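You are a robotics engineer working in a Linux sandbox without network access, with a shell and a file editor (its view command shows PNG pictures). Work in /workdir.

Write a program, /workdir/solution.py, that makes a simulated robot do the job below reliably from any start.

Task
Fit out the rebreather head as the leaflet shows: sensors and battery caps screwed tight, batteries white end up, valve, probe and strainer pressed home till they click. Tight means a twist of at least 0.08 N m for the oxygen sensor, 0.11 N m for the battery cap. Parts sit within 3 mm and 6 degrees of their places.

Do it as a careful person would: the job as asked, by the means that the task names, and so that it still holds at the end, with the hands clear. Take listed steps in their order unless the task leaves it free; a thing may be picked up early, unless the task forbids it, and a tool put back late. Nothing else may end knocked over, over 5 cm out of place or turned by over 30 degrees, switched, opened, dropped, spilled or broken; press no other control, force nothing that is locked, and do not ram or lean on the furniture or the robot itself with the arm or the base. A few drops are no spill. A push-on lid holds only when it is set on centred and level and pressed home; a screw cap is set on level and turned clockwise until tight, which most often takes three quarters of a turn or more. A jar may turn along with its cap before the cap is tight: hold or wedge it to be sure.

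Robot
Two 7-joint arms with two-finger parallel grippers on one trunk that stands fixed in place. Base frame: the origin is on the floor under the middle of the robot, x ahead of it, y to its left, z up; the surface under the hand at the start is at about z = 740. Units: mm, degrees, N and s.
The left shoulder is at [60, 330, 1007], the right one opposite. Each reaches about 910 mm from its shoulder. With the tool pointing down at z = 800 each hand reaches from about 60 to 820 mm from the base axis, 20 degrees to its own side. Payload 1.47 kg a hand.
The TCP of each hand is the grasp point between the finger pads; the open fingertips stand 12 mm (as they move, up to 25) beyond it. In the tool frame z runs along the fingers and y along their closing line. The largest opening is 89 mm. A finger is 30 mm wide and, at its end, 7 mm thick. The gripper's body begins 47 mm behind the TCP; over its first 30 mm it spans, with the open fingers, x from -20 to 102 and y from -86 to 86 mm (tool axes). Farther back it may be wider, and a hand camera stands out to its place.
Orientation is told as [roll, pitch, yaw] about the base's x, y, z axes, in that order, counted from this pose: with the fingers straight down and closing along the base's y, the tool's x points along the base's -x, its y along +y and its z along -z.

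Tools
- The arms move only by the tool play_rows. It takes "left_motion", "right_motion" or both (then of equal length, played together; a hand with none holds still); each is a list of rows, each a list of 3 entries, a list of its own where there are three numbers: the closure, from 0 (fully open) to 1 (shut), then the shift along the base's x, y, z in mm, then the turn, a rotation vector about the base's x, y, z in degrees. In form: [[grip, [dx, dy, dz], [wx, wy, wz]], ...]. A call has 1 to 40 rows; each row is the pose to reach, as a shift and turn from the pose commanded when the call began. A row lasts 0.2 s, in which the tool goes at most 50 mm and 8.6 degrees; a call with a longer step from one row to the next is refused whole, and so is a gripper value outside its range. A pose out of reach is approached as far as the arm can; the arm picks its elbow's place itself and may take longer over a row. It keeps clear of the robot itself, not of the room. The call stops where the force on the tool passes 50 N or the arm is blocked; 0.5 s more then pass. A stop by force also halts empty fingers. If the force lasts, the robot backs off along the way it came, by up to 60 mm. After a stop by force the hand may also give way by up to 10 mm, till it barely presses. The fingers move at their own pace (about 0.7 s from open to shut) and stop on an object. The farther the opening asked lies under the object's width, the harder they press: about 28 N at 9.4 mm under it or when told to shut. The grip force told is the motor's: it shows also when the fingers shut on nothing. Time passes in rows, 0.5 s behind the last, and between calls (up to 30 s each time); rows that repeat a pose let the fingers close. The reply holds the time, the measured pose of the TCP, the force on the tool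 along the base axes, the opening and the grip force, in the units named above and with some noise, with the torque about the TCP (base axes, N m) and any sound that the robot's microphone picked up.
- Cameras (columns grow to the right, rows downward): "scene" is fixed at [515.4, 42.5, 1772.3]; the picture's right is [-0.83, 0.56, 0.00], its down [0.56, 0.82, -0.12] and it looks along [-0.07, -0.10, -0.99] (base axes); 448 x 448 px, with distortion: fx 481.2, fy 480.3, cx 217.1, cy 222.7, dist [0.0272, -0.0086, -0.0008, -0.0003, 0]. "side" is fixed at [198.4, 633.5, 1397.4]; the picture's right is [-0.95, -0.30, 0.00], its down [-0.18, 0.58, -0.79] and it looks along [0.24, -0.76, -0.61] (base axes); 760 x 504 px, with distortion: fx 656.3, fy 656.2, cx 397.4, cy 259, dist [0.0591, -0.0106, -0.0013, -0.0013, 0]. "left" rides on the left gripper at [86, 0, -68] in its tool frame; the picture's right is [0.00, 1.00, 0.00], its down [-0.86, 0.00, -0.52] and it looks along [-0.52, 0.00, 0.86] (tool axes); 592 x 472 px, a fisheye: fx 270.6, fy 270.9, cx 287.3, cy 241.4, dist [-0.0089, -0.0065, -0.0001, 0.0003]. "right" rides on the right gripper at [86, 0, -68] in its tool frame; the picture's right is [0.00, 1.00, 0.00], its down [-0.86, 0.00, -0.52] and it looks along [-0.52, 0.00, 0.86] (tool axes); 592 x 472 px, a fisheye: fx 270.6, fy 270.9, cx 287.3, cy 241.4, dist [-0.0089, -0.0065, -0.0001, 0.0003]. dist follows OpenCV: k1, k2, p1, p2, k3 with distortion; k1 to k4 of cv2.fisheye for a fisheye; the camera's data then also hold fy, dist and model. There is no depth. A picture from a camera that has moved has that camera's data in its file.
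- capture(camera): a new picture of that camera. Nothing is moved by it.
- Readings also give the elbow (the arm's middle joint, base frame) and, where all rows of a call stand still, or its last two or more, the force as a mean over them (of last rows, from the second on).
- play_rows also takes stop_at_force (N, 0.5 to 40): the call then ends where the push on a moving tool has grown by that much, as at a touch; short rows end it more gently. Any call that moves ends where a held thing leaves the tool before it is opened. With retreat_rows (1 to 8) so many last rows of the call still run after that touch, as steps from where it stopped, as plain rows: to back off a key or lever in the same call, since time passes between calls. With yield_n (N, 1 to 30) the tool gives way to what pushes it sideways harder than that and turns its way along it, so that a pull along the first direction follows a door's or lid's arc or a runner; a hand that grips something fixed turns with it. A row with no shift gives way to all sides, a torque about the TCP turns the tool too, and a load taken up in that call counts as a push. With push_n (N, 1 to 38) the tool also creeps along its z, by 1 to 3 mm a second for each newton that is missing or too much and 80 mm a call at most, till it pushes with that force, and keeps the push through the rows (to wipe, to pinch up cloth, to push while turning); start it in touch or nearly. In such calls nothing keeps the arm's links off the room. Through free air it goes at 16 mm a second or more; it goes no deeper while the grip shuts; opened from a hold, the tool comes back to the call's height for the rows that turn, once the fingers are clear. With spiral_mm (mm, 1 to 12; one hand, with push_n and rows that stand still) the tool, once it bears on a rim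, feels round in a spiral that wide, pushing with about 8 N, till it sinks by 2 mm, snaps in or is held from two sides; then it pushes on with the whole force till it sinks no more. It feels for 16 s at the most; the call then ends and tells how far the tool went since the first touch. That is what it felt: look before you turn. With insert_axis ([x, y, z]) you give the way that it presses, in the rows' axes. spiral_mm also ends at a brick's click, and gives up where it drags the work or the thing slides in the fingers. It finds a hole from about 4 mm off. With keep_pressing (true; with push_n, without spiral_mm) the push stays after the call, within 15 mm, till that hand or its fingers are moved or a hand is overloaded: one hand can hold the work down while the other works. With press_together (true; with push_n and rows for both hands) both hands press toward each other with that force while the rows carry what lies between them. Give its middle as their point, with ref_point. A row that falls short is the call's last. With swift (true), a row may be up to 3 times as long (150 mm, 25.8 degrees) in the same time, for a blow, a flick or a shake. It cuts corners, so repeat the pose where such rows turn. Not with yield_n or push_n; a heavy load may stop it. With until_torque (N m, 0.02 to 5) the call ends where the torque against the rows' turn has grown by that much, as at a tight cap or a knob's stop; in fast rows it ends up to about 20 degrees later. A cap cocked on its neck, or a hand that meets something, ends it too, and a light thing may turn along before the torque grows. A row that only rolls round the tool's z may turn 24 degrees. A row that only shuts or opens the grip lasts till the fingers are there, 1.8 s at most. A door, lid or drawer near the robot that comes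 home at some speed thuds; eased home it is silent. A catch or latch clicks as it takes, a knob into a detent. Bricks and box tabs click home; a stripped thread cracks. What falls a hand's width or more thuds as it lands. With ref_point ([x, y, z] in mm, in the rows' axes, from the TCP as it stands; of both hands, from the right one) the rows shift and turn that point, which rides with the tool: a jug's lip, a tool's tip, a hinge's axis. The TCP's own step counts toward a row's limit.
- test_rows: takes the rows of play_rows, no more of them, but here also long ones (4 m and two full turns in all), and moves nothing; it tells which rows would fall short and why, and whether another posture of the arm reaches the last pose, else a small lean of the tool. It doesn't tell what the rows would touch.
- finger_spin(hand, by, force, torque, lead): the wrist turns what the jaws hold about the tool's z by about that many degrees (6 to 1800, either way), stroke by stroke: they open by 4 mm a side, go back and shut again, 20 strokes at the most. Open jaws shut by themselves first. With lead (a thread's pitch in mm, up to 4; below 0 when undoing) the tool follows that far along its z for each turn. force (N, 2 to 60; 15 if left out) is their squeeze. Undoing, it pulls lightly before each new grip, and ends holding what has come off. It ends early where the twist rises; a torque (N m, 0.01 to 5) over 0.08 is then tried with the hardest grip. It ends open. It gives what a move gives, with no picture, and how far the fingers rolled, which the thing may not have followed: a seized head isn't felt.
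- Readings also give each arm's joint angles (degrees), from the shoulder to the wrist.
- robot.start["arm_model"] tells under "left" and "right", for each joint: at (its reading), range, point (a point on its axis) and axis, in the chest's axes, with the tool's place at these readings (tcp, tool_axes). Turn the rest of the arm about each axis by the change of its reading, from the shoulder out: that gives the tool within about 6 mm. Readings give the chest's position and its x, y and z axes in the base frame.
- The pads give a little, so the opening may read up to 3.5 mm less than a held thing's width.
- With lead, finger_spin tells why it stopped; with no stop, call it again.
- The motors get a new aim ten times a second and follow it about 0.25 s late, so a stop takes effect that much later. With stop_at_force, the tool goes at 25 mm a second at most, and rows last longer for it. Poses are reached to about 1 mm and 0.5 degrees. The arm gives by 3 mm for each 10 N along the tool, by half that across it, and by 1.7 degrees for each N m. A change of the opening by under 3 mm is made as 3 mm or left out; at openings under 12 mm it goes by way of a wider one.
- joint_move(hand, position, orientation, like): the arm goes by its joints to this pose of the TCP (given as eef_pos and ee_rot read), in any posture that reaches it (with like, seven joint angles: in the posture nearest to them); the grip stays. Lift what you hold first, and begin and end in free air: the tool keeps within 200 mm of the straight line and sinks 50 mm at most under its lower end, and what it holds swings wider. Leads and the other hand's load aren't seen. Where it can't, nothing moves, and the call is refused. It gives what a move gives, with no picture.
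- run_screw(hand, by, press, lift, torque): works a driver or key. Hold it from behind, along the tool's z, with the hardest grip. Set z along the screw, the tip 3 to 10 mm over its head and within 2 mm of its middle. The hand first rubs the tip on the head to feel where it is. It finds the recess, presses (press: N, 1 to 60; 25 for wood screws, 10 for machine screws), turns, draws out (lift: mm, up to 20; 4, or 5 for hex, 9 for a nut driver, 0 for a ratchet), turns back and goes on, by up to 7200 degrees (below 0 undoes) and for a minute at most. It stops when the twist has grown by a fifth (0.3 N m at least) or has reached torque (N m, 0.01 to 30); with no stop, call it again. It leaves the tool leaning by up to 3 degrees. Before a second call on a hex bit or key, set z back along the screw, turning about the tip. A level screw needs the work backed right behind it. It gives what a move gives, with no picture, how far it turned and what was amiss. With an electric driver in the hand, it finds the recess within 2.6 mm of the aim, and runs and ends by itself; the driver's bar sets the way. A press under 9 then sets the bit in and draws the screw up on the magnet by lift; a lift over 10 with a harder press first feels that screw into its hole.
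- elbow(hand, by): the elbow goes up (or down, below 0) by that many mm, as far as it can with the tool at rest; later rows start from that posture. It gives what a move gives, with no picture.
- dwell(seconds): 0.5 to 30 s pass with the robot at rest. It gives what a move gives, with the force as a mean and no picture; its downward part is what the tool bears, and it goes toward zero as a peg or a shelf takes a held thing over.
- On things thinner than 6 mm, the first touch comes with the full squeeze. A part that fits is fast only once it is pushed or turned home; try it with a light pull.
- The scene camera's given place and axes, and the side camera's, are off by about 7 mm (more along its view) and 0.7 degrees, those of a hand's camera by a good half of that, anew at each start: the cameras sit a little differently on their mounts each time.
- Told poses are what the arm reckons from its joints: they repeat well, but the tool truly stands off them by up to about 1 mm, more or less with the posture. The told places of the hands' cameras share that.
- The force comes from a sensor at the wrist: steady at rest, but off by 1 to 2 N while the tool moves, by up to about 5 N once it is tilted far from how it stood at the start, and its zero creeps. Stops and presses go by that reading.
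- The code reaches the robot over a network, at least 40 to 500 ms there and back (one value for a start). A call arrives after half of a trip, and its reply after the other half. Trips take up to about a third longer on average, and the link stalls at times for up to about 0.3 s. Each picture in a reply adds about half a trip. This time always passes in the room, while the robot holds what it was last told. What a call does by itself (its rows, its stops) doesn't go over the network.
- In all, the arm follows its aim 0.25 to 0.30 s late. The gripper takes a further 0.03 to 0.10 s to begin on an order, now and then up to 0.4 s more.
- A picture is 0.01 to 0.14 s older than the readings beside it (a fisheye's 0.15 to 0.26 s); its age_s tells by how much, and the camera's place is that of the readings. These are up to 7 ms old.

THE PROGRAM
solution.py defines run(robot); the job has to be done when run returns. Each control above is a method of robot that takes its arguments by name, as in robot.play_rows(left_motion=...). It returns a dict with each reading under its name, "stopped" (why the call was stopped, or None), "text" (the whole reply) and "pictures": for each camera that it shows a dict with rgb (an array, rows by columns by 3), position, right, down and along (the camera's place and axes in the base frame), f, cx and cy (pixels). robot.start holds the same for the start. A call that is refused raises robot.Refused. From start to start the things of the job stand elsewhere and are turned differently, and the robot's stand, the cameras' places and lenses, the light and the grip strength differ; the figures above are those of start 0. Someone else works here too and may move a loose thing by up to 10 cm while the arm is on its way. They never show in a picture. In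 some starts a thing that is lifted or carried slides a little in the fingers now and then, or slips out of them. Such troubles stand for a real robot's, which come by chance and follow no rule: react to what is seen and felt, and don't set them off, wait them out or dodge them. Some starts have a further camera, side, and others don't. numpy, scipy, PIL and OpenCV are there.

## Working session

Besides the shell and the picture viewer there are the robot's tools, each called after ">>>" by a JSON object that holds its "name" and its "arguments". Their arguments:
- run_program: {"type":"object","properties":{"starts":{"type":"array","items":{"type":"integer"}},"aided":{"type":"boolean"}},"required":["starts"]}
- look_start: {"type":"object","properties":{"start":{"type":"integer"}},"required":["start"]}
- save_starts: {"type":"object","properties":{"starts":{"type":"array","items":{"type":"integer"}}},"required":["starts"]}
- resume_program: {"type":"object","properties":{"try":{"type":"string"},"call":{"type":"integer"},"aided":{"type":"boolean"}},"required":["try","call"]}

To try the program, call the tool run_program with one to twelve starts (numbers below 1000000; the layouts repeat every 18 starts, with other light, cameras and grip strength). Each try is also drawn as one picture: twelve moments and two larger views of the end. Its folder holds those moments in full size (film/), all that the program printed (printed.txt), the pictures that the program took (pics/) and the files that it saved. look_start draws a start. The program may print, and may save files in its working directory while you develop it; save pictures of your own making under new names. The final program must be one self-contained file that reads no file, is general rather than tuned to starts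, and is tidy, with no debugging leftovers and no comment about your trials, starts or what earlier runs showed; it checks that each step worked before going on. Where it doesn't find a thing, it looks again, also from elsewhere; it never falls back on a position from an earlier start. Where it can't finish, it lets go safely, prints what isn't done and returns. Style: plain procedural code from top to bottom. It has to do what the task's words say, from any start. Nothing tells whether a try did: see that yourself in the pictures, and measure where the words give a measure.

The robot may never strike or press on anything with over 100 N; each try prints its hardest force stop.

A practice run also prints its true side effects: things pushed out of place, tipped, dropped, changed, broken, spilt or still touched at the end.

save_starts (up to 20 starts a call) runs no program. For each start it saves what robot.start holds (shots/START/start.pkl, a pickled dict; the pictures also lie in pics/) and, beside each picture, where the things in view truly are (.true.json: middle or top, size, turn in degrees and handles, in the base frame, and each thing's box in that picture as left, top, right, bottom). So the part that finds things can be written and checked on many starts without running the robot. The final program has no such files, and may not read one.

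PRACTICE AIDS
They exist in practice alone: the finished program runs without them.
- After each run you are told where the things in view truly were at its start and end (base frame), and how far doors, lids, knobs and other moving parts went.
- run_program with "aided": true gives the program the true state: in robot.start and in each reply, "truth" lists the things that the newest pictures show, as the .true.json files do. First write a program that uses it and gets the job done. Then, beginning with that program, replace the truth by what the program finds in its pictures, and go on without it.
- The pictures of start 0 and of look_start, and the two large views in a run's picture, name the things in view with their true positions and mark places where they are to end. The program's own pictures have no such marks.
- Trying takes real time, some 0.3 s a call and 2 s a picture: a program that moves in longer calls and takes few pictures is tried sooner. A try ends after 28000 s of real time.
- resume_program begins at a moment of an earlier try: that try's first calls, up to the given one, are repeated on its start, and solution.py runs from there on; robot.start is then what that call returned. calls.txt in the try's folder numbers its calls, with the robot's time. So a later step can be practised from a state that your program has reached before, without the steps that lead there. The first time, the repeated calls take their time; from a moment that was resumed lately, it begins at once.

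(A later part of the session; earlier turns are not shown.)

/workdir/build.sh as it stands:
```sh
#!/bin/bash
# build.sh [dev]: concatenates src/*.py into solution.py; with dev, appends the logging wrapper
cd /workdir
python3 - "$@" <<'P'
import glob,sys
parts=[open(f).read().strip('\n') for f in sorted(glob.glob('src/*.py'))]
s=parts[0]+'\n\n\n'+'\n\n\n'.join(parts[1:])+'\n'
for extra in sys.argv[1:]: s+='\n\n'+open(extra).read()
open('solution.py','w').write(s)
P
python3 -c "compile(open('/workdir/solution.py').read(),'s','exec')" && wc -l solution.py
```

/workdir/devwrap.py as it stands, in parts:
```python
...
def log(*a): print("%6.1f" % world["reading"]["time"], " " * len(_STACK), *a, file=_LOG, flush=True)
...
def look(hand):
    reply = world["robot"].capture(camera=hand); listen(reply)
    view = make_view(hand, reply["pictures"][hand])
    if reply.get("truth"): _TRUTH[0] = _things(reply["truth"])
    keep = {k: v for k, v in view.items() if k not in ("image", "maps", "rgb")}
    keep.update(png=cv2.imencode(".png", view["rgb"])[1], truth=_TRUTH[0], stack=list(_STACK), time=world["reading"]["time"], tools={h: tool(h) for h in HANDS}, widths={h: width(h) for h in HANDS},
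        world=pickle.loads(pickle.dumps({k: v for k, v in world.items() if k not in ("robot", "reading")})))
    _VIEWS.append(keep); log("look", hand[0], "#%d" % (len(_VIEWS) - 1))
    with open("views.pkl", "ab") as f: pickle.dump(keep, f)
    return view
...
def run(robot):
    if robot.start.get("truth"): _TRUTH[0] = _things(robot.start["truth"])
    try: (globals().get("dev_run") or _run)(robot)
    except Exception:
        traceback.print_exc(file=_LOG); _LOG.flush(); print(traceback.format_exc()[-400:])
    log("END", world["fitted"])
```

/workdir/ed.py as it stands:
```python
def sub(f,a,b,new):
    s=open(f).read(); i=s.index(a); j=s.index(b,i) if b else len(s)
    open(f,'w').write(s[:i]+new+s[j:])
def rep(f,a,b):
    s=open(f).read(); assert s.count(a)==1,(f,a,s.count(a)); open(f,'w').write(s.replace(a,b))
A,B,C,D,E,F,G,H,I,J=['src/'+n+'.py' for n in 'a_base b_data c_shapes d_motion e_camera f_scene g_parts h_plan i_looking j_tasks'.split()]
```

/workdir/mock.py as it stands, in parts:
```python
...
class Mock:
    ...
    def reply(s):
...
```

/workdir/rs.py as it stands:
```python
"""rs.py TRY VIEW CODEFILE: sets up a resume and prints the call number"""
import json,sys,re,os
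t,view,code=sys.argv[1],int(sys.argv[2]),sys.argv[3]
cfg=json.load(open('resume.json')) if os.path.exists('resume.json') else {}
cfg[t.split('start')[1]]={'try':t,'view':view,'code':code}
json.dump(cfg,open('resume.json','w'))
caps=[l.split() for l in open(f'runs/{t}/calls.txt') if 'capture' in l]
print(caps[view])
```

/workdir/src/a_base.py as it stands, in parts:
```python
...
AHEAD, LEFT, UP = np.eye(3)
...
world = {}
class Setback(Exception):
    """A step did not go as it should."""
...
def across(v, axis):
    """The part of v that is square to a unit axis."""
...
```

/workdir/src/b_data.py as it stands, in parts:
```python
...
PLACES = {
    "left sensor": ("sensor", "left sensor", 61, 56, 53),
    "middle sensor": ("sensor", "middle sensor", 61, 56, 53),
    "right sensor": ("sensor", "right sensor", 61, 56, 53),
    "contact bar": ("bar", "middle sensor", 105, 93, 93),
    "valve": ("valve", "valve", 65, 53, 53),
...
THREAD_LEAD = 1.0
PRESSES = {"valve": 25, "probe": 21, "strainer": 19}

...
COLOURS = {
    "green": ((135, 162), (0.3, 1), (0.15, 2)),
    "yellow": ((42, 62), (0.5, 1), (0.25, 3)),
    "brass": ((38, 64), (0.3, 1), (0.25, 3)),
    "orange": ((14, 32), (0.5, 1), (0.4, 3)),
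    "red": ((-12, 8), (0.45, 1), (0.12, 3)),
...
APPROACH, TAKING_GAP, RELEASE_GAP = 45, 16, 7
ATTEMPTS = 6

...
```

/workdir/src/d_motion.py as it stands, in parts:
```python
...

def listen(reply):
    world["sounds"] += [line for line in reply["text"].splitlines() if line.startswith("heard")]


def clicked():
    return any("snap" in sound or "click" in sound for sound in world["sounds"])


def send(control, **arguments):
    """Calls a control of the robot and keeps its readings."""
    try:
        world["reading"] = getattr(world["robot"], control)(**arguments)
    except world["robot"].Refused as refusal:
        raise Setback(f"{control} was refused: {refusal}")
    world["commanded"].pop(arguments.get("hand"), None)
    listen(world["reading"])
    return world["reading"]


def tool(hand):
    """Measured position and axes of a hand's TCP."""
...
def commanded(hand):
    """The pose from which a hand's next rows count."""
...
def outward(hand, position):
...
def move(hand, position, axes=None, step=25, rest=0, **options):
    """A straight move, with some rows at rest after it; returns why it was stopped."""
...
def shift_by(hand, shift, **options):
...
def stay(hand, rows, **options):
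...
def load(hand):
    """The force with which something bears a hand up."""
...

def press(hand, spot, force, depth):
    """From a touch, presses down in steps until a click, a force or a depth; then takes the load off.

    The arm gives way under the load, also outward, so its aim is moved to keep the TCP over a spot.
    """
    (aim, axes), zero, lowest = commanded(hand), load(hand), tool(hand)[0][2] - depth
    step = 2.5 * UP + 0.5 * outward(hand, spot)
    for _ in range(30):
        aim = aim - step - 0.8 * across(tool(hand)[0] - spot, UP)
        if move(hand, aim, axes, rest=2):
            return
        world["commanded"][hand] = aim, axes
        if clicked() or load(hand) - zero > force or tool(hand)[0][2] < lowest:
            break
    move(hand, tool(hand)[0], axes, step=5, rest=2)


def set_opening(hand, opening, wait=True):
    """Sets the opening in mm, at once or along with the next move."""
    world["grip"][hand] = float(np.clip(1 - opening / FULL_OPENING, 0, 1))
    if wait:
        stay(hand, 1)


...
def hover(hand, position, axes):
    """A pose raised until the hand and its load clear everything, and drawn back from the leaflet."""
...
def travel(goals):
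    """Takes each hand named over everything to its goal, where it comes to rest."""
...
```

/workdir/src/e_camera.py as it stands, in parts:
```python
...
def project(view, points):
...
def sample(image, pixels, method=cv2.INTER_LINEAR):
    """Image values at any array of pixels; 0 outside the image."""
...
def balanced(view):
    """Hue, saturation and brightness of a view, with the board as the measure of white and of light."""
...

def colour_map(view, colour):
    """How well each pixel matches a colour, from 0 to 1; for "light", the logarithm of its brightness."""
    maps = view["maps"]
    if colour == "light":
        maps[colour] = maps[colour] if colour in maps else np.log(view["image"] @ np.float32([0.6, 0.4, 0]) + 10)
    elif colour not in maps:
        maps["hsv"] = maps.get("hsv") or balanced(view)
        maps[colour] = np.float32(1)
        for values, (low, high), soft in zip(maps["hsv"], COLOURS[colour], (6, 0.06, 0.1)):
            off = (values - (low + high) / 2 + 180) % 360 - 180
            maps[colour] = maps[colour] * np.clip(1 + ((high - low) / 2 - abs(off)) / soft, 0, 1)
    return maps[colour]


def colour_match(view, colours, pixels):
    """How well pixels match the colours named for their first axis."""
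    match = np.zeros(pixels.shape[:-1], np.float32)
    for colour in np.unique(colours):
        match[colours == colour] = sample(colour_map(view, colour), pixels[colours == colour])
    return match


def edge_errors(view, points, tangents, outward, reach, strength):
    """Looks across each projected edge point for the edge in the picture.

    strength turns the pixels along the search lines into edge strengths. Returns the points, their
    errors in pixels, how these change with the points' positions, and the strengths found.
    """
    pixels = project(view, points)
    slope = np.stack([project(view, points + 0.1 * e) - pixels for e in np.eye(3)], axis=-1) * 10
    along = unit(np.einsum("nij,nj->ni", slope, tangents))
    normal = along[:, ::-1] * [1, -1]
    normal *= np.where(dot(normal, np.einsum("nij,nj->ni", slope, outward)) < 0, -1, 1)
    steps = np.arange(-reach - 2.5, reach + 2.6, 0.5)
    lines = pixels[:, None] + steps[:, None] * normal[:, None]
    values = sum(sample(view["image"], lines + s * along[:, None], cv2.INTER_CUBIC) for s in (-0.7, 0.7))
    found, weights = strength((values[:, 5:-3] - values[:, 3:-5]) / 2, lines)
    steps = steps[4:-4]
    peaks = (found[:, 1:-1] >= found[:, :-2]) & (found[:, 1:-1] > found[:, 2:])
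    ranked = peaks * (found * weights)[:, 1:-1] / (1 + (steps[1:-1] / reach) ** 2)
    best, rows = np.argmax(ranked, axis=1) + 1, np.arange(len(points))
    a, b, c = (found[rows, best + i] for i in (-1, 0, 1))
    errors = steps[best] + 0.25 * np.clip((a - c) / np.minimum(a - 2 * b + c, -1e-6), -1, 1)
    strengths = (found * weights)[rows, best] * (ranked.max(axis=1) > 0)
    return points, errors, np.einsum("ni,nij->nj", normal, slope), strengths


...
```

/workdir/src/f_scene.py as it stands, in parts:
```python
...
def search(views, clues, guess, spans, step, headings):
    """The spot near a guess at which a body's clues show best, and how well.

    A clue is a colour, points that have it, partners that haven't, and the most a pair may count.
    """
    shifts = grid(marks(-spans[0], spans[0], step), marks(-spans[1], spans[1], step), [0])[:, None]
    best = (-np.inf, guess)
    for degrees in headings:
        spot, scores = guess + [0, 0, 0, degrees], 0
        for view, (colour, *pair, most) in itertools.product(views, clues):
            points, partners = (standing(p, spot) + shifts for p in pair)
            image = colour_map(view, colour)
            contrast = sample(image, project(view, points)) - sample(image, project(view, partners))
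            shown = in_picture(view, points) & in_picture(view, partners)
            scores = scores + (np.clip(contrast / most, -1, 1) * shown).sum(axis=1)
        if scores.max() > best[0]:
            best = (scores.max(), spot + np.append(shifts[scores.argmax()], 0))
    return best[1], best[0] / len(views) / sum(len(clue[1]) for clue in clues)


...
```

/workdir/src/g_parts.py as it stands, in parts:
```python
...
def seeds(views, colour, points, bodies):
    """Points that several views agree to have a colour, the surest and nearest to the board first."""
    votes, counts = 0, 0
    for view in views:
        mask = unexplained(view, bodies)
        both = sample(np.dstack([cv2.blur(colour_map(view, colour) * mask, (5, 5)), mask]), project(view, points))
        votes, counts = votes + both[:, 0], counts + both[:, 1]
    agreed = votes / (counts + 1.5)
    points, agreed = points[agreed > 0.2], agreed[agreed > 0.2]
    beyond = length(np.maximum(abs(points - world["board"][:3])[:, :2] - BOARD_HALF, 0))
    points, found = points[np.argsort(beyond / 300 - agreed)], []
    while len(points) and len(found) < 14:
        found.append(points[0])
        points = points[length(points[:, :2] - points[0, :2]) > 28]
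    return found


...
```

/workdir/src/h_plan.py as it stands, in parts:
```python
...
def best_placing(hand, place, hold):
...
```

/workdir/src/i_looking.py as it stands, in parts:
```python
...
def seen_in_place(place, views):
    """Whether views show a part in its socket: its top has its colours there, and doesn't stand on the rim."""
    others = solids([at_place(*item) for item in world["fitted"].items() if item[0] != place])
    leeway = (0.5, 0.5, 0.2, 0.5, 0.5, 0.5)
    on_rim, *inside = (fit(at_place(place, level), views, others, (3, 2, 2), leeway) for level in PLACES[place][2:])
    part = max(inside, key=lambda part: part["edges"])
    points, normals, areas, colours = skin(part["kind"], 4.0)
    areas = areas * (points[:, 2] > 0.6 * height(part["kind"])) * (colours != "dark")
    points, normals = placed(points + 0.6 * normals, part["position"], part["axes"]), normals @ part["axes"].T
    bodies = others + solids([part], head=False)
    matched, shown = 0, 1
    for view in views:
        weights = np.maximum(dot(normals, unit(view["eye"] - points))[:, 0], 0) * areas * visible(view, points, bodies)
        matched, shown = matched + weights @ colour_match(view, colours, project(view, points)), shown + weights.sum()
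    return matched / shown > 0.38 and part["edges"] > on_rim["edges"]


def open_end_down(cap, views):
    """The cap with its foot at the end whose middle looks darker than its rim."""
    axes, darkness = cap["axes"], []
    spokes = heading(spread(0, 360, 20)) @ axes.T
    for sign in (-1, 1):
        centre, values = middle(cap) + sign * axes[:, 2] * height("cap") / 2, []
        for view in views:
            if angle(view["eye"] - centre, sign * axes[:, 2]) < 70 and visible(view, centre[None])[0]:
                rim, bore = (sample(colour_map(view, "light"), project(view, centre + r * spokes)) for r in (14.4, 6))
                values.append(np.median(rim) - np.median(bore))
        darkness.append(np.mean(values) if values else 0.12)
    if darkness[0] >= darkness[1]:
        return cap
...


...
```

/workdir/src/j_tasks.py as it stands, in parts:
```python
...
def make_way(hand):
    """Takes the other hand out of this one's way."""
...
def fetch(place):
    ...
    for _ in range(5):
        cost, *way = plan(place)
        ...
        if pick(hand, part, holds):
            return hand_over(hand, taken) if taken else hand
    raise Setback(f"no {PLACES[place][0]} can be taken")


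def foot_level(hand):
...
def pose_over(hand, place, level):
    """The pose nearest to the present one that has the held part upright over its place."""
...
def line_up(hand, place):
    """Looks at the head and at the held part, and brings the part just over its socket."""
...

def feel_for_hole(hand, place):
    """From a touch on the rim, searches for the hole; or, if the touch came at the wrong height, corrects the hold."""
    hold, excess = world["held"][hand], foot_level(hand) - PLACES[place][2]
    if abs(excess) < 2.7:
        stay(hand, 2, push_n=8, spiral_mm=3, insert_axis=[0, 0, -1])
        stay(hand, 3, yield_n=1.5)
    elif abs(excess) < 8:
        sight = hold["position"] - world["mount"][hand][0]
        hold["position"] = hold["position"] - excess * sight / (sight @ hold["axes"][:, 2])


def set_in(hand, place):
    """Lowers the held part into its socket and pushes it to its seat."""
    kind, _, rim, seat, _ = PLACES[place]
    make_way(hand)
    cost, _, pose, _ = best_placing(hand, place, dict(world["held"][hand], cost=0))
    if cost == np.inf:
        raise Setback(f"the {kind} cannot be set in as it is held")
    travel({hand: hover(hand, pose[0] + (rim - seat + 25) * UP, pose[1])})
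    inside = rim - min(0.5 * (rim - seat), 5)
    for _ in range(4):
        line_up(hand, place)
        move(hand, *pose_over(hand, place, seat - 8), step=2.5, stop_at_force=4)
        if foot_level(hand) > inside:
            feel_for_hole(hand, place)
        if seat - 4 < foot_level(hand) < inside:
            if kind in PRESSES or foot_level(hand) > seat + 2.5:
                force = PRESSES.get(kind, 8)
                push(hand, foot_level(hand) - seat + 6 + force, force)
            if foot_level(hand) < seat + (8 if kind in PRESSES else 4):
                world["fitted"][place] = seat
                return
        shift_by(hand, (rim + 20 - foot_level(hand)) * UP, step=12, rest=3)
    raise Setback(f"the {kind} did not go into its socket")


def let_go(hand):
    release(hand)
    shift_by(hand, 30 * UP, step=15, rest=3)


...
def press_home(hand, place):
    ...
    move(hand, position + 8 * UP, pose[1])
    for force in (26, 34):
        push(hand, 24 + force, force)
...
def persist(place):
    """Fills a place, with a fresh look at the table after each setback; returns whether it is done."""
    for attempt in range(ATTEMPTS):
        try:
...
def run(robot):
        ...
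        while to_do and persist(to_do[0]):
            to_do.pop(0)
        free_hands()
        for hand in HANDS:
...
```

```bash
cd /workdir && python3 - <<'E'
from ed import *
sub(E,'def colour_map','def edge_errors','''def colour_map(view, colour):
    """How well each pixel matches a colour, in 64ths; for "light", the logarithm of its brightness."""
    if colour not in view["maps"]:
        if colour == "light":
            match = np.log1p(view["image"] @ np.float32([0.06, 0.04, 0]))
        else:
            match = 1
            for values, (low, high), soft in zip(balanced(view), COLOURS[colour], (6, 0.06, 0.1)):
                off = (values - (low + high) / 2 + 180) % 360 - 180
                match = match * np.clip(1 + ((high - low) / 2 - abs(off)) / soft, 0, 1)
        view["maps"][colour] = np.uint8(64 * match + 0.5)
    return view["maps"][colour]


def colour_at(view, colour, pixels):
    return sample(colour_map(view, colour), pixels) / np.float32(64)


def colour_match(view, colours, pixels):
    """How well pixels match the colours named for their first axis."""
    match = np.zeros(pixels.shape[:-1], np.float32)
    for colour in np.unique(colours):
        match[colours == colour] = colour_at(view, colour, pixels[colours == colour])
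    return match


''')
rep(F,'''            image = colour_map(view, colour)
            contrast = sample(image, project(view, points)) - sample(image, project(view, partners))
''','''            contrast = colour_at(view, colour, project(view, points)) - colour_at(view, colour, project(view, partners))
''')
rep(G,'cv2.blur(colour_map(view, colour) * mask, (5, 5))','cv2.blur(colour_map(view, colour) * mask / 64, (5, 5))')
rep(I,'(sample(colour_map(view, "light"), project(view, centre + r * spokes)) for r in (14.4, 6))','(colour_at(view, "light", project(view, centre + r * spokes)) for r in (14.4, 6))')
rep(I,'''    return matched / shown > 0.38 and part["edges"] > on_rim["edges"]''','''    lead = part["edges"] - on_rim["edges"]
    return lead > 0 and lead + part["edges"] + 0.5 * matched / shown > 0.8''')
rep(I,"its top has its colours there, and doesn't stand on the rim.","its outline and colours are there, and not up on the rim.")
sub(J,'def feel_for_hole','def let_go','''def feel_for_hole(hand, place):
    """From a touch on the rim, searches for the hole; or, if the touch came at the wrong height, corrects the hold."""
    hold, excess = world["held"][hand], foot_level(hand) - PLACES[place][2]
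    if abs(excess) < 2.7:
        zero = load(hand)
        stay(hand, 2, push_n=8, spiral_mm=3, insert_axis=[0, 0, -1])
        shift_by(hand, ARM_GIVE * (load(hand) - zero) * UP, rest=2)
    elif abs(excess) < 8:
        sight = hold["position"] - world["mount"][hand][0]
        hold["position"] = hold["position"] - excess * sight / (sight @ hold["axes"][:, 2])


def set_in(hand, place):
    """Lowers the held part into its socket and pushes it to its seat."""
    kind, _, rim, seat, _ = PLACES[place]
    make_way(hand)
    cost, _, pose, _ = best_placing(hand, place, dict(world["held"][hand], cost=0))
    if cost == np.inf:
        raise Setback(f"the {kind} cannot be set in as it is held")
    travel({hand: hover(hand, pose[0] + (rim - seat + 25) * UP, pose[1])})
    inside = rim - min(0.5 * (rim - seat), 4)
    for _ in range(4):
        line_up(hand, place)
        spot, axes = pose_over(hand, place, seat - 8)
        move(hand, spot, axes, step=2.5, stop_at_force=4)
        if foot_level(hand) > seat + 2:
            press(hand, spot, 10 if kind in PRESSES else 5, foot_level(hand) - seat)
        if foot_level(hand) > inside:
            feel_for_hole(hand, place)
        if seat - 4 < foot_level(hand) < inside:
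            if not clicked() and (kind in PRESSES or foot_level(hand) > seat + 2):
                press(hand, spot, 24 if kind in PRESSES else 8, foot_level(hand) - seat + 3)
            if foot_level(hand) < seat + (8 if kind in PRESSES else 4):
                world["fitted"][place] = seat
                return
        shift_by(hand, (rim + 20 - foot_level(hand)) * UP, step=12, rest=3)
    raise Setback(f"the {kind} did not go into its socket")


''')
sub(J,'''    for force in (26, 34):''','''    return hand


def fill''','''    move(hand, position - 5 * UP, step=2.5, stop_at_force=3)
    press(hand, position, 34, 12)
    move(hand, position + 12 * UP, pose[1])
    set_opening(hand, 50, wait=False)
    move(hand, position + 20 * UP, rest=3)
    if not clicked():
        raise Setback(f"the {kind} did not click")
''')
rep(B,'PRESSES = {"valve": 25, "probe": 21, "strainer": 19}','PRESSES = ("valve", "probe", "strainer")')
rep(B,'ATTEMPTS = 6','ARM_GIVE = 0.8\nATTEMPTS = 6')
s=open('devwrap.py').read()
s=s.replace('_VIEWS.append(keep)','_VIEWS.append(0)').replace('log("END", world["fitted"])','log("END", world["fitted"], "rss", __import__("resource").getrusage(0).ru_maxrss // 1024)')
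open('devwrap.py','w').write(s)
E
sed -n '/^def press_home/,/^def free_hands/p' src/j_tasks.py; cat t9.py | head -40
```

```text
def press_home(hand, place):
    """Presses a part that is set in with the tips of the shut fingers until it clicks."""
    kind = PLACES[place][0]
    part = at_place(place, PLACES[place][4])
    pushers = [axial_hold(kind, pitch, height(kind), 0, abs(pitch) / 5) for pitch in (0, 5, -5, 10, -10)]
    pushers = [dict(p, width=0, position=p["position"] + (fingertip(0) - fingertip(p["width"]) + 8) * UP) for p in pushers]
    options = {h: cheapest(h, part, pushers, obstacles(middle(part)), (0,), 15) for h in HANDS}
    hand = min(HANDS, key=lambda h: options[h][0] - 2 * (h == hand))
    cost, _, pose, _ = options[hand]
    if cost == np.inf:
        raise Setback(f"no hand reaches the {kind} from above")
    make_way(hand)
    travel({hand: (pose[0] + 15 * UP, pose[1])})
    track_head(look(hand))
    set_opening(hand, 0)
    position = pose[0] + at_place(place, PLACES[place][4])["position"] - part["position"]
    move(hand, position + 8 * UP, pose[1])
    move(hand, position - 5 * UP, step=2.5, stop_at_force=3)
    press(hand, position, 34, 12)
    move(hand, position + 12 * UP, pose[1])
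    set_opening(hand, 50, wait=False)
    move(hand, position + 20 * UP, rest=3)
    if not clicked():
        raise Setback(f"the {kind} did not click")
    return hand


def fill(place):
    """Sets a part into its place unless it is there, makes it fast, and sees that it is right."""
    kind, hand = PLACES[place][0], None
    if place not in world["fitted"]:
        hand = fetch(place)
        world["sounds"].clear()
        set_in(hand, place)
        let_go(hand)
    if kind in TORQUES:
        hand = screw_tight(hand, place)
    if kind in PRESSES and not clicked():
        hand = press_home(hand, place)
    if hand:
        view = look(hand)
        track_head(view)
        if not seen_in_place(place, [view]):
            raise Setback(f"the {kind} is not seen in its place")


def free_hands():
exec(open('/workdir/off.py').read())
for s in eval(sys.argv[2]):
    V=raw(f'{sys.argv[1]}_start{s}'); line=''; last=None
    for i,v in enumerate(V):
        w=v['world']
        for h,hold in w['held'].items():
            if h!=v['hand']: continue
            P,A=v['tools'][h]; c=middle(in_base(hold,P,A))
            ts=[t for t in v['truth'] if NAMES.get(t['name'])==hold['kind']]
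            if not ts: continue
            t=min(ts,key=lambda t:length(c-t['centre'])); loc=(t['centre']-P)@A
            key=(h,hold['kind'])
            if key!=last or i-li>3: print(line); line='%d %s %s prior %s:'%(s,h[0],hold['kind'],middle(hold))
            last=key; li=i
            line+=' #%d%s%s t%d/%d'%(i,v['stack'][-1][0],loc,t['tilt'],round(angle(A@hold['axes'][:,2],UP)))
    print(line)
```

```bash
cd /workdir && python3 - <<'E'
from ed import *
sub(D,'def listen','def send(','''def listen(reply):
    for line in reply["text"].splitlines():
        if line.startswith("heard"):
            world["sounds"] += [sound for sound in ("snap", "click", "pop") if sound in line]


def clicked():
    """Whether a part was heard to click home, and not to come out again."""
    return bool(world["sounds"]) and world["sounds"][-1] != "pop"


''')
sub(D,'def press(hand','def set_opening','''def press(hand, spot, force, depth):
    """From a touch, presses down in steps until a click, a force or a depth; returns the force reached.

    The arm gives way under the load, also outward, so its aim is moved to keep the TCP over a spot.
    The load is taken off again at the end.
    """
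    (aim, axes), zero, lowest = commanded(hand), load(hand), tool(hand)[0][2] - depth
    step = 2.5 * UP + 0.5 * outward(hand, spot)
    for _ in range(30):
        aim = aim - step - 0.8 * across(tool(hand)[0] - spot, UP)
        if move(hand, aim, axes, rest=2):
            return 0
        world["commanded"][hand], reached = (aim, axes), load(hand) - zero
        if clicked() or reached > force or tool(hand)[0][2] < lowest:
            break
    move(hand, tool(hand)[0], axes, step=5, rest=2)
    return reached


''')
rep(J,'''    press(hand, position, 34, 12)
''','''    at_its_stop = press(hand, position, 34, 12) > 34 and abs(tool(hand)[0][2] - position[2] + 8) < 1.6
''')
rep(J,'''    if not clicked():
        raise Setback(f"the {kind} did not click")''','''    if not (clicked() or at_its_stop):
        raise Setback(f"the {kind} did not click")''')
rep(J,'''        world["sounds"].clear()
        set_in''','''        set_in''')
rep(J,'''    for attempt in range(ATTEMPTS):''','''    world["sounds"].clear()
    for attempt in range(ATTEMPTS):''')
rep(J,'''            to_do.pop(0)
''','''            done = to_do.pop(0)
            if "pop" in world["sounds"]:
                to_do[:0] = [place for place in PRESSES if place in world["fitted"] and place != done]
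''')
E
cat mock.py | head -60; python3 mt.py "[4,5,6,10,12,15,16]"
```

```text
"""kinematic mock: checks rows, tracks poses"""
import pickle,numpy as np
from scipy.spatial.transform import Rotation as Ro
D=np.diag([-1.,1,-1])
class Mock:
    class Refused(Exception): pass
    def __init__(s,n):
        s.start=pickle.load(open(f'/workdir/shots/{n}/start.pkl','rb')); s.r={k:v for k,v in s.start.items() if k not in('pictures','arm_model')}; s.r['text']=''
        s.P={h:np.array(s.r[h+'_eef_pos']) for h in('left','right')}; s.R={h:Ro.from_euler('xyz',s.r[h+'_ee_rot'],degrees=True).as_matrix()@D for h in s.P}
        s.hook=None; s.G=None
    def reply(s):
        s.r=dict(s.r)
        for h in s.P:
            s.r[h+'_eef_pos']=s.P[h].round(2).tolist(); s.r[h+'_ee_rot']=Ro.from_matrix(s.R[h]@D).as_euler('xyz',degrees=True).round(2).tolist()
            j=list(s.r[h+'_joint angles']); j[2]=0; j[6]=float(s.G['joint_senses'](h)[1]*s.G['arm_strain'](h,s.P[h],s.R[h])[1]); s.r[h+'_joint angles']=j
        return dict(s.r)
    def play_rows(s,**k):
        s.r['stopped']=None; s.r['text']=''; f=3 if k.get('swift') else 1
        for h in s.P:
            rows=k.get(h+'_motion')
            if not rows: continue
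            assert 1<=len(rows)<=40
            p0,R0=s.P[h],s.R[h]
            for g,d,w in rows:
                p=p0+d; R=Ro.from_rotvec(w,degrees=True).as_matrix()@R0
                assert np.linalg.norm(p-s.P[h])<=50*f and np.degrees(Ro.from_matrix(R@s.R[h].T).magnitude())<=8.6*f,(p-s.P[h],np.degrees(Ro.from_matrix(R@s.R[h].T).magnitude()))
                s.P[h],s.R[h]=p,R; s.r[h+'_gripper_width']=88.8*(1-g)
                if s.hook and s.hook(s,h,k): break
        s.r['time']+=0.7+0.2*len(k.get('left_motion') or k.get('right_motion'))
        return s.reply()
    def capture(s,camera): return dict(s.r,pictures=s.start['pictures'])
    def dwell(s,seconds): return s.reply()
    def finger_spin(s,**k): s.r['stopped']='the twist at the wrist rose to the torque asked for'; s.r['time']+=85; return s.reply()
    def joint_move(s,**k): raise s.Refused()
    def elbow(s,**k): return s.reply()
4 sim 978 cpu 27: rearrange ['sensor']; put_down ['left']; 
5 sim 991 cpu 25: rearrange ['sensor']; put_down ['left']; 
6 sim 965 cpu 23: multiprocessing.pool.RemoteTraceback: 
"""
Traceback (most recent call last):
  File "/workdir/mt.py", line 56, in one
    r=Mock(n); r.G=G; r.hook=hook; world.clear(); world.update(pickle.loads(pickle.dumps(W[n]))); world['robot']=r; world['commanded']={}; world['reading']=r.reply()
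                                                                                         ~^^^
KeyError: 10
"""

The above exception was the direct cause of the following exception:

Traceback (most recent call last):
  File "/workdir/mt.py", line 65, in <module>
    for x in P.imap(one,eval(sys.argv[1])): print(x,end='',flush=True)
             ~~~~~~^^^^^^^^^^^^^^^^^^^^^^^
KeyError: 10
```

```bash
cd /workdir && ./build.sh devwrap.py; (nohup sh -c 'for i in $(seq 1 200); do free -m | awk "/Mem/{print \$3}"; sleep 10; done' > mem.log 2>&1 &)
```

```text
1987 solution.py
```

>>> {"name": "run_program", "arguments": {"starts": [21,22,23,24,26,28,30,33,34], "aided": true}}

```text
start 21: the program ran to its end; ended at 759 s after 237 calls; force stops 0; side effects: rb probe is still touched; picture: runs/016_start21/film.png
truly, at the start (base frame, mm): sensor contact bar middle [540.0, 115.0, 769.0], turned -90.0 degrees; battery middle [611.0, -343.0, 783.0], turned 129.0 degrees; battery middle [378.0, -329.0, 749.0], turned -90.0 degrees; centre tube middle [651.0, 189.0, 791.0], turned 81.0 degrees; water trap sleeve middle [421.0, -150.0, 769.0], turned -152.0 degrees; oxygen sensor middle [600.0, 127.0, 766.0], turned 67.0 degrees; oxygen sensor middle [644.0, 57.0, 766.0], turned -59.0 degrees; oxygen sensor middle [415.0, 171.0, 765.0], turned 74.0 degrees; battery cap middle [395.0, 18.0, 757.0], turned 92.0 degrees; battery cap middle [557.0, -295.0, 765.0], turned -69.0 degrees; solenoid valve middle [442.0, -248.0, 764.0], turned -26.0 degrees; temperature probe middle [584.0, -197.0, 758.0], turned 75.0 degrees; strainer cap middle [675.0, -260.0, 759.0], turned 153.0 degrees; rebreather head middle [580.0, -80.0, 797.0], turned -90.0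 degrees; rebreather job board middle [555.0, -80.0, 754.0], turned -90.0 degrees
truly, at the end (base frame, mm): sensor contact bar middle [539.0, -80.0, 839.0], turned -90.0 degrees; battery middle [611.0, -343.0, 783.0], turned 129.0 degrees; battery middle [378.0, -329.0, 749.0], turned -90.0 degrees; centre tube middle [651.0, 189.0, 791.0], turned 81.0 degrees; water trap sleeve middle [421.0, -150.0, 769.0], turned -152.0 degrees; oxygen sensor middle [538.0, -136.0, 819.0], turned 146.0 degrees; oxygen sensor middle [538.0, -80.0, 819.0], turned 96.0 degrees; oxygen sensor middle [538.0, -24.0, 819.0], turned 132.0 degrees; battery cap middle [395.0, 18.0, 757.0], turned 92.0 degrees; battery cap middle [557.0, -295.0, 765.0], turned -69.0 degrees; solenoid valve middle [646.0, -58.0, 819.0], turned 143.0 degrees; temperature probe middle [594.0, -199.0, 781.0], turned 75.0 degrees; strainer cap middle [675.0, -260.0, 759.0], turned 153.0 degrees; rebreather head middle [580.0, -80.0, 797.0], turned -90.0 degrees; rebreather job board middle [555.0, -80.0, 754.0], turned -90.0 degrees; rebreather head leaflet middle [849.0, -80.0, 873.0], turned -84.0 degrees
probe: the probe is out of reach
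probe: there is no free spot
probe: there is no free spot
probe: there is no free spot
probe: there is no free spot
probe: there is no free spot
there is no free spot
Not done: probe, left battery, right battery, left cap, right cap, tube, sleeve, strainer

start 22: the program ran to its end; ended at 1166 s after 398 calls; force stops 0; side effects: none; picture: runs/016_start22/film.png
truly, at the start (base frame, mm): sensor contact bar middle [590.0, 215.0, 769.0], turned -90.0 degrees; battery middle [475.0, -180.0, 783.0], turned -141.0 degrees; battery middle [671.0, -209.0, 783.0], turned -124.0 degrees; centre tube middle [699.0, 149.0, 791.0], turned -91.0 degrees; water trap sleeve middle [484.0, 70.0, 769.0], turned -75.0 degrees; oxygen sensor middle [476.0, -21.0, 766.0], turned 36.0 degrees; oxygen sensor middle [552.0, 248.0, 766.0], turned -25.0 degrees; oxygen sensor middle [473.0, 261.0, 765.0], turned 29.0 degrees; battery cap middle [477.0, 153.0, 765.0], turned -77.0 degrees; battery cap middle [620.0, -194.0, 765.0], turned -63.0 degrees; solenoid valve middle [622.0, -103.0, 764.0], turned 126.0 degrees; temperature probe middle [409.0, -150.0, 748.0], turned -172.0 degrees; strainer cap middle [548.0, -247.0, 759.0], turned 73.0 degrees; rebreather head middle [630.0, 20.0, 797.0], turned -90.0 degrees; rebreather job board middle [605.0, 20.0, 754.0], turned -90.0 degrees
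truly, at the end (base frame, mm): sensor contact bar middle [588.0, 20.0, 839.0], turned -90.0 degrees; battery middle [658.0, 74.0, 823.0], turned -115.0 degrees; battery middle [658.0, -33.0, 823.0], turned -101.0 degrees; centre tube middle [641.0, 20.0, 831.0], turned -105.0 degrees; water trap sleeve middle [642.0, 20.0, 829.0], turned -134.0 degrees; oxygen sensor middle [587.0, 76.0, 819.0], turned -123.0 degrees; oxygen sensor middle [588.0, -36.0, 819.0], turned 88.0 degrees; oxygen sensor middle [587.0, 20.0, 819.0], turned -101.0 degrees; battery cap middle [657.0, 74.0, 847.0], turned -71.0 degrees; battery cap middle [658.0, -34.0, 847.0], turned -48.0 degrees; solenoid valve middle [696.0, 42.0, 820.0], turned 116.0 degrees; temperature probe middle [695.0, -4.0, 817.0], turned -85.0 degrees; strainer cap middle [641.0, 20.0, 867.0], turned 102.0 degrees
The head is fitted out.

start 23: the program ran to its end; ended at 1145 s after 404 calls; force stops 0; side effects: none; picture: runs/016_start23/film.png
truly, at the start (base frame, mm): sensor contact bar middle [590.0, 115.0, 769.0], turned -90.0 degrees; battery middle [479.0, -109.0, 783.0], turned 142.0 degrees; battery middle [432.0, -201.0, 749.0], turned 87.0 degrees; centre tube middle [675.0, 160.0, 791.0], turned 90.0 degrees; water trap sleeve middle [701.0, 62.0, 769.0], turned 136.0 degrees; oxygen sensor middle [891.0, 175.0, 755.0], turned 178.0 degrees; oxygen sensor middle [475.0, 115.0, 766.0], turned 0.0 degrees; oxygen sensor middle [506.0, -60.0, 766.0], turned 169.0 degrees; battery cap middle [497.0, -1.0, 765.0], turned -96.0 degrees; battery cap middle [656.0, -204.0, 765.0], turned -86.0 degrees; solenoid valve middle [598.0, -232.0, 764.0], turned 81.0 degrees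; temperature probe middle [717.0, -258.0, 758.0], turned -44.0 degrees; strainer cap middle [750.0, -363.0, 754.0], turned -127.0 degrees; rebreather head middle [630.0, -80.0, 797.0], turned -90.0 degrees; rebreather job board middle [605.0, -80.0, 754.0], turned -90.0 degrees
truly, at the end (base frame, mm): sensor contact bar middle [588.0, -80.0, 839.0], turned -90.0 degrees; battery middle [658.0, -26.0, 823.0], turned 141.0 degrees; battery middle [658.0, -135.0, 823.0], turned -127.0 degrees; centre tube middle [641.0, -81.0, 831.0], turned 89.0 degrees; water trap sleeve middle [642.0, -81.0, 829.0], turned 80.0 degrees; oxygen sensor middle [588.0, -137.0, 819.0], turned -79.0 degrees; oxygen sensor middle [588.0, -81.0, 819.0], turned 141.0 degrees; oxygen sensor middle [588.0, -25.0, 819.0], turned -114.0 degrees; battery cap middle [658.0, -26.0, 847.0], turned -101.0 degrees; battery cap middle [658.0, -134.0, 847.0], turned -8.0 degrees; solenoid valve middle [696.0, -58.0, 820.0], turned -122.0 degrees; temperature probe middle [696.0, -104.0, 816.0], turned -99.0 degrees; strainer cap middle [641.0, -81.0, 867.0], turned -112.0 degrees
The head is fitted out.

start 24: the program ran to its end; ended at 1137 s after 397 calls; force stops 0; side effects: none; picture: runs/016_start24/film.png
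truly, at the start (base frame, mm): sensor contact bar middle [590.0, 65.0, 769.0], turned -90.0 degrees; battery middle [548.0, -443.0, 749.0], turned 0.0 degrees; battery middle [568.0, -314.0, 783.0], turned 54.0 degrees; centre tube middle [726.0, 237.0, 758.0], turned 160.0 degrees; water trap sleeve middle [710.0, 27.0, 769.0], turned 173.0 degrees; oxygen sensor middle [480.0, 151.0, 765.0], turned 23.0 degrees; oxygen sensor middle [474.0, 43.0, 766.0], turned -40.0 degrees; oxygen sensor middle [635.0, -3.0, 766.0], turned -104.0 degrees; battery cap middle [735.0, -399.0, 765.0], turned -112.0 degrees; battery cap middle [468.0, -300.0, 765.0], turned 55.0 degrees; solenoid valve middle [618.0, -370.0, 764.0], turned -134.0 degrees; temperature probe middle [496.0, -92.0, 758.0], turned 25.0 degrees; strainer cap middle [700.0, -276.0, 759.0], turned -55.0 degrees; rebreather head middle [630.0, -130.0, 797.0], turned -90.0 degrees; rebreather job board middle [605.0, -130.0, 754.0], turned -90.0 degrees
truly, at the end (base frame, mm): sensor contact bar middle [588.0, -130.0, 839.0], turned -90.0 degrees; battery middle [658.0, -184.0, 823.0], turned -142.0 degrees; battery middle [658.0, -76.0, 823.0], turned 76.0 degrees; centre tube middle [642.0, -131.0, 831.0], turned 94.0 degrees; water trap sleeve middle [642.0, -131.0, 829.0], turned -124.0 degrees; oxygen sensor middle [588.0, -74.0, 819.0], turned 132.0 degrees; oxygen sensor middle [588.0, -186.0, 819.0], turned 93.0 degrees; oxygen sensor middle [588.0, -130.0, 819.0], turned 137.0 degrees; battery cap middle [658.0, -76.0, 847.0], turned -87.0 degrees; battery cap middle [658.0, -184.0, 847.0], turned 60.0 degrees; solenoid valve middle [696.0, -108.0, 819.0], turned -119.0 degrees; temperature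 probe middle [696.0, -154.0, 816.0], turned 101.0 degrees; strainer cap middle [642.0, -131.0, 867.0], turned -43.0 degrees
The head is fitted out.

start 26: the program ran to its end; ended at 1445 s after 470 calls; force stops 0; side effects: none; picture: runs/016_start26/film.png
truly, at the start (base frame, mm): sensor contact bar middle [540.0, 165.0, 769.0], turned -90.0 degrees; battery middle [382.0, -41.0, 749.0], turned -90.0 degrees; battery middle [456.0, -73.0, 783.0], turned -146.0 degrees; centre tube middle [445.0, 12.0, 791.0], turned -152.0 degrees; water trap sleeve middle [620.0, 125.0, 769.0], turned 90.0 degrees; oxygen sensor middle [679.0, 209.0, 765.0], turned 110.0 degrees; oxygen sensor middle [470.0, 153.0, 778.0], turned -90.0 degrees; oxygen sensor middle [620.0, 183.0, 766.0], turned -156.0 degrees; battery cap middle [503.0, -219.0, 765.0], turned -137.0 degrees; battery cap middle [438.0, -172.0, 765.0], turned -83.0 degrees; solenoid valve middle [642.0, -300.0, 763.0], turned -167.0 degrees; temperature probe middle [457.0, -127.0, 758.0], turned -112.0 degrees; strainer cap middle [657.0, -221.0, 759.0], turned 93.0 degrees; rebreather head middle [580.0, -30.0, 797.0], turned -90.0 degrees; rebreather job board middle [555.0, -30.0, 754.0], turned -90.0 degrees
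truly, at the end (base frame, mm): sensor contact bar middle [539.0, -30.0, 839.0], turned -90.0 degrees; battery middle [609.0, -83.0, 823.0], turned 8.0 degrees; battery middle [609.0, 24.0, 823.0], turned -133.0 degrees; centre tube middle [592.0, -30.0, 831.0], turned -166.0 degrees; water trap sleeve middle [593.0, -30.0, 829.0], turned 20.0 degrees; oxygen sensor middle [538.0, -30.0, 819.0], turned 133.0 degrees; oxygen sensor middle [538.0, 26.0, 819.0], turned -96.0 degrees; oxygen sensor middle [538.0, -86.0, 819.0], turned 142.0 degrees; battery cap middle [608.0, -84.0, 847.0], turned -130.0 degrees; battery cap middle [608.0, 24.0, 847.0], turned -133.0 degrees; solenoid valve middle [646.0, -8.0, 820.0], turned -132.0 degrees; temperature probe middle [646.0, -54.0, 817.0], turned 120.0 degrees; strainer cap middle [592.0, -30.0, 867.0], turned 115.0 degrees; blue hose middle [702.0, -455.0, 744.0]; red hose middle [702.0, -573.0, 744.0]
probe: the left hand missed the probe
probe: the left hand missed the probe
probe: the right hand missed the probe
The head is fitted out.

start 28: the program ran to its end; ended at 1175 s after 429 calls; force stops 0; side effects: none; picture: runs/016_start28/film.png
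truly, at the start (base frame, mm): sensor contact bar middle [540.0, 215.0, 769.0], turned -90.0 degrees; battery middle [498.0, -212.0, 783.0], turned -169.0 degrees; battery middle [634.0, -156.0, 783.0], turned 1.0 degrees; centre tube middle [433.0, 258.0, 791.0], turned -78.0 degrees; water trap sleeve middle [652.0, 189.0, 769.0], turned -132.0 degrees; oxygen sensor middle [422.0, 94.0, 765.0], turned -7.0 degrees; oxygen sensor middle [437.0, 38.0, 765.0], turned -42.0 degrees; oxygen sensor middle [437.0, 181.0, 765.0], turned -140.0 degrees; battery cap middle [451.0, -55.0, 765.0], turned 3.0 degrees; battery cap middle [724.0, -232.0, 757.0], turned -86.0 degrees; solenoid valve middle [628.0, -205.0, 763.0], turned 135.0 degrees; temperature probe middle [580.0, -97.0, 758.0], turned 92.0 degrees; strainer cap middle [534.0, -128.0, 759.0], turned 63.0 degrees; rebreather head middle [580.0, 20.0, 797.0], turned -90.0 degrees; rebreather job board middle [555.0, 20.0, 754.0], turned -90.0 degrees
truly, at the end (base frame, mm): sensor contact bar middle [539.0, 21.0, 839.0], turned -90.0 degrees; battery middle [609.0, -34.0, 823.0], turned -154.0 degrees; battery middle [609.0, 74.0, 823.0], turned 15.0 degrees; centre tube middle [592.0, 20.0, 831.0], turned -93.0 degrees; water trap sleeve middle [592.0, 21.0, 829.0], turned 153.0 degrees; oxygen sensor middle [538.0, 76.0, 819.0], turned 124.0 degrees; oxygen sensor middle [538.0, 20.0, 819.0], turned 141.0 degrees; oxygen sensor middle [538.0, -36.0, 819.0], turned -124.0 degrees; battery cap middle [608.0, 74.0, 847.0], turned 25.0 degrees; battery cap middle [608.0, -34.0, 847.0], turned -11.0 degrees; solenoid valve middle [646.0, 42.0, 820.0], turned -131.0 degrees; temperature probe middle [646.0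, -4.0, 817.0], turned -133.0 degrees; strainer cap middle [592.0, 20.0, 867.0], turned 77.0 degrees; red hose middle [702.0, -523.0, 744.0]; blue hose middle [702.0, -405.0, 744.0]
The head is fitted out.

start 30: the program ran to its end; ended at 1362 s after 427 calls; force stops 0; side effects: none; picture: runs/016_start30/film.png
truly, at the start (base frame, mm): sensor contact bar middle [590.0, 165.0, 769.0], turned -90.0 degrees; battery middle [430.0, 123.0, 749.0], turned -92.0 degrees; battery middle [429.0, -249.0, 749.0], turned -90.0 degrees; centre tube middle [725.0, 245.0, 791.0], turned -74.0 degrees; water trap sleeve middle [716.0, 162.0, 769.0], turned -102.0 degrees; oxygen sensor middle [435.0, 10.0, 754.0], turned -179.0 degrees; oxygen sensor middle [553.0, 196.0, 765.0], turned -35.0 degrees; oxygen sensor middle [637.0, 186.0, 766.0], turned 49.0 degrees; battery cap middle [682.0, -162.0, 765.0], turned -1.0 degrees; battery cap middle [624.0, -245.0, 765.0], turned -109.0 degrees; solenoid valve middle [566.0, -420.0, 753.0], turned -89.0 degrees; temperature probe middle [666.0, -307.0, 758.0], turned 34.0 degrees; strainer cap middle [697.0, -221.0, 759.0], turned 171.0 degrees; red hose middle [752.0, -573.0, 744.0]
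truly, at the end (base frame, mm): sensor contact bar middle [588.0, -31.0, 839.0], turned -90.0 degrees; battery middle [658.0, 24.0, 823.0], turned 72.0 degrees; battery middle [657.0, -84.0, 823.0], turned -59.0 degrees; centre tube middle [641.0, -30.0, 831.0], turned -96.0 degrees; water trap sleeve middle [641.0, -30.0, 829.0], turned -162.0 degrees; oxygen sensor middle [588.0, -30.0, 819.0], turned -47.0 degrees; oxygen sensor middle [588.0, -86.0, 819.0], turned 174.0 degrees; oxygen sensor middle [588.0, 26.0, 819.0], turned 134.0 degrees; battery cap middle [658.0, 24.0, 847.0], turned 63.0 degrees; battery cap middle [658.0, -84.0, 847.0], turned -97.0 degrees; solenoid valve middle [696.0, -8.0, 820.0], turned 7.0 degrees; temperature probe middle [696.0, -54.0, 817.0], turned -99.0 degrees; strainer cap middle [641.0, -30.0, 867.0], turned -164.0 degrees
right sensor: the sensor slipped out of the left hand
The head is fitted out.

start 33: the program ran to its end; ended at 1437 s after 470 calls; force stops 0; side effects: none; picture: runs/016_start33/film.png
truly, at the start (base frame, mm): sensor contact bar middle [490.0, 215.0, 769.0], turned -90.0 degrees; battery middle [379.0, -167.0, 783.0], turned -6.0 degrees; battery middle [411.0, -302.0, 749.0], turned -1.0 degrees; centre tube middle [390.0, 241.0, 791.0], turned -89.0 degrees; water trap sleeve middle [368.0, -6.0, 769.0], turned -111.0 degrees; oxygen sensor middle [635.0, 303.0, 765.0], turned 1.0 degrees; oxygen sensor middle [433.0, 173.0, 766.0], turned -67.0 degrees; oxygen sensor middle [343.0, 170.0, 755.0], turned -172.0 degrees; battery cap middle [540.0, -103.0, 765.0], turned -161.0 degrees; battery cap middle [613.0, -225.0, 765.0], turned -42.0 degrees; solenoid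 valve middle [450.0, -251.0, 763.0], turned 10.0 degrees; temperature probe middle [550.0, -197.0, 758.0], turned 70.0 degrees; strainer cap middle [484.0, -183.0, 759.0], turned 123.0 degrees; rebreather head middle [530.0, 20.0, 797.0], turned -90.0 degrees; rebreather job board middle [505.0, 20.0, 754.0], turned -90.0 degrees; rebreather head leaflet middle [785.0, 71.0, 873.0], turned -90.0 degrees
truly, at the end (base frame, mm): sensor contact bar middle [489.0, 21.0, 839.0], turned -90.0 degrees; battery middle [558.0, 74.0, 823.0], turned 17.0 degrees; battery middle [558.0, -34.0, 823.0], turned 163.0 degrees; centre tube middle [542.0, 20.0, 831.0], turned -102.0 degrees; water trap sleeve middle [542.0, 21.0, 829.0], turned -157.0 degrees; oxygen sensor middle [488.0, 76.0, 819.0], turned 142.0 degrees; oxygen sensor middle [488.0, 20.0, 819.0], turned -116.0 degrees; oxygen sensor middle [488.0, -36.0, 819.0], turned -71.0 degrees; battery cap middle [558.0, -34.0, 847.0], turned -145.0 degrees; battery cap middle [558.0, 74.0, 847.0], turned -7.0 degrees; solenoid valve middle [596.0, 42.0, 819.0], turned 109.0 degrees; temperature probe middle [596.0, -4.0, 817.0], turned -108.0 degrees; strainer cap middle [542.0, 20.0, 867.0], turned 139.0 degrees; red hose middle [652.0, -523.0, 744.0]; blue hose middle [652.0, -405.0, 744.0]
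right battery: the battery slipped out of the right hand
tube: no tube is to be seen
tube: the tube is not where it was
The head is fitted out.

start 34: the program ran to its end; ended at 1156 s after 424 calls; force stops 0; side effects: none; picture: runs/016_start34/film.png
truly, at the start (base frame, mm): sensor contact bar middle [540.0, 115.0, 769.0], turned -90.0 degrees; battery middle [428.0, -302.0, 783.0], turned -10.0 degrees; battery middle [463.0, -169.0, 783.0], turned -83.0 degrees; centre tube middle [665.0, 273.0, 758.0], turned 167.0 degrees; water trap sleeve middle [481.0, 217.0, 765.0], turned 64.0 degrees; oxygen sensor middle [679.0, 74.0, 766.0], turned -9.0 degrees; oxygen sensor middle [441.0, -35.0, 766.0], turned 10.0 degrees; oxygen sensor middle [401.0, 31.0, 759.0], turned 159.0 degrees; battery cap middle [686.0, -336.0, 765.0], turned -143.0 degrees; battery cap middle [452.0, -118.0, 765.0], turned -100.0 degrees; solenoid valve middle [494.0, -348.0, 764.0], turned 71.0 degrees; temperature probe middle [430.0, -236.0, 759.0], turned -28.0 degrees; strainer cap middle [566.0, -308.0, 759.0], turned 55.0 degrees; rebreather head middle [580.0, -80.0, 797.0], turned -90.0 degrees; rebreather job board middle [555.0, -80.0, 754.0], turned -90.0 degrees
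truly, at the end (base frame, mm): sensor contact bar middle [539.0, -79.0, 839.0], turned -90.0 degrees; battery middle [608.0, -134.0, 823.0], turned 0.0 degrees; battery middle [608.0, -26.0, 823.0], turned -75.0 degrees; centre tube middle [592.0, -80.0, 831.0], turned 70.0 degrees; water trap sleeve middle [592.0, -80.0, 829.0], turned -33.0 degrees; oxygen sensor middle [538.0, -24.0, 819.0], turned 132.0 degrees; oxygen sensor middle [538.0, -80.0, 819.0], turned -139.0 degrees; oxygen sensor middle [538.0, -136.0, 819.0], turned -123.0 degrees; battery cap middle [608.0, -26.0, 847.0], turned -109.0 degrees; battery cap middle [608.0, -134.0, 847.0], turned -105.0 degrees; solenoid valve middle [646.0, -58.0, 819.0], turned 98.0 degrees; temperature probe middle [646.0, -104.0, 816.0], turned 97.0 degrees; strainer cap middle [592.0, -80.0, 867.0], turned 79.0 degrees; blue hose middle [703.0, -505.0, 744.0]; red hose middle [702.0, -623.0, 744.0]
tube: the tube slipped out of the left hand
The head is fitted out.
```

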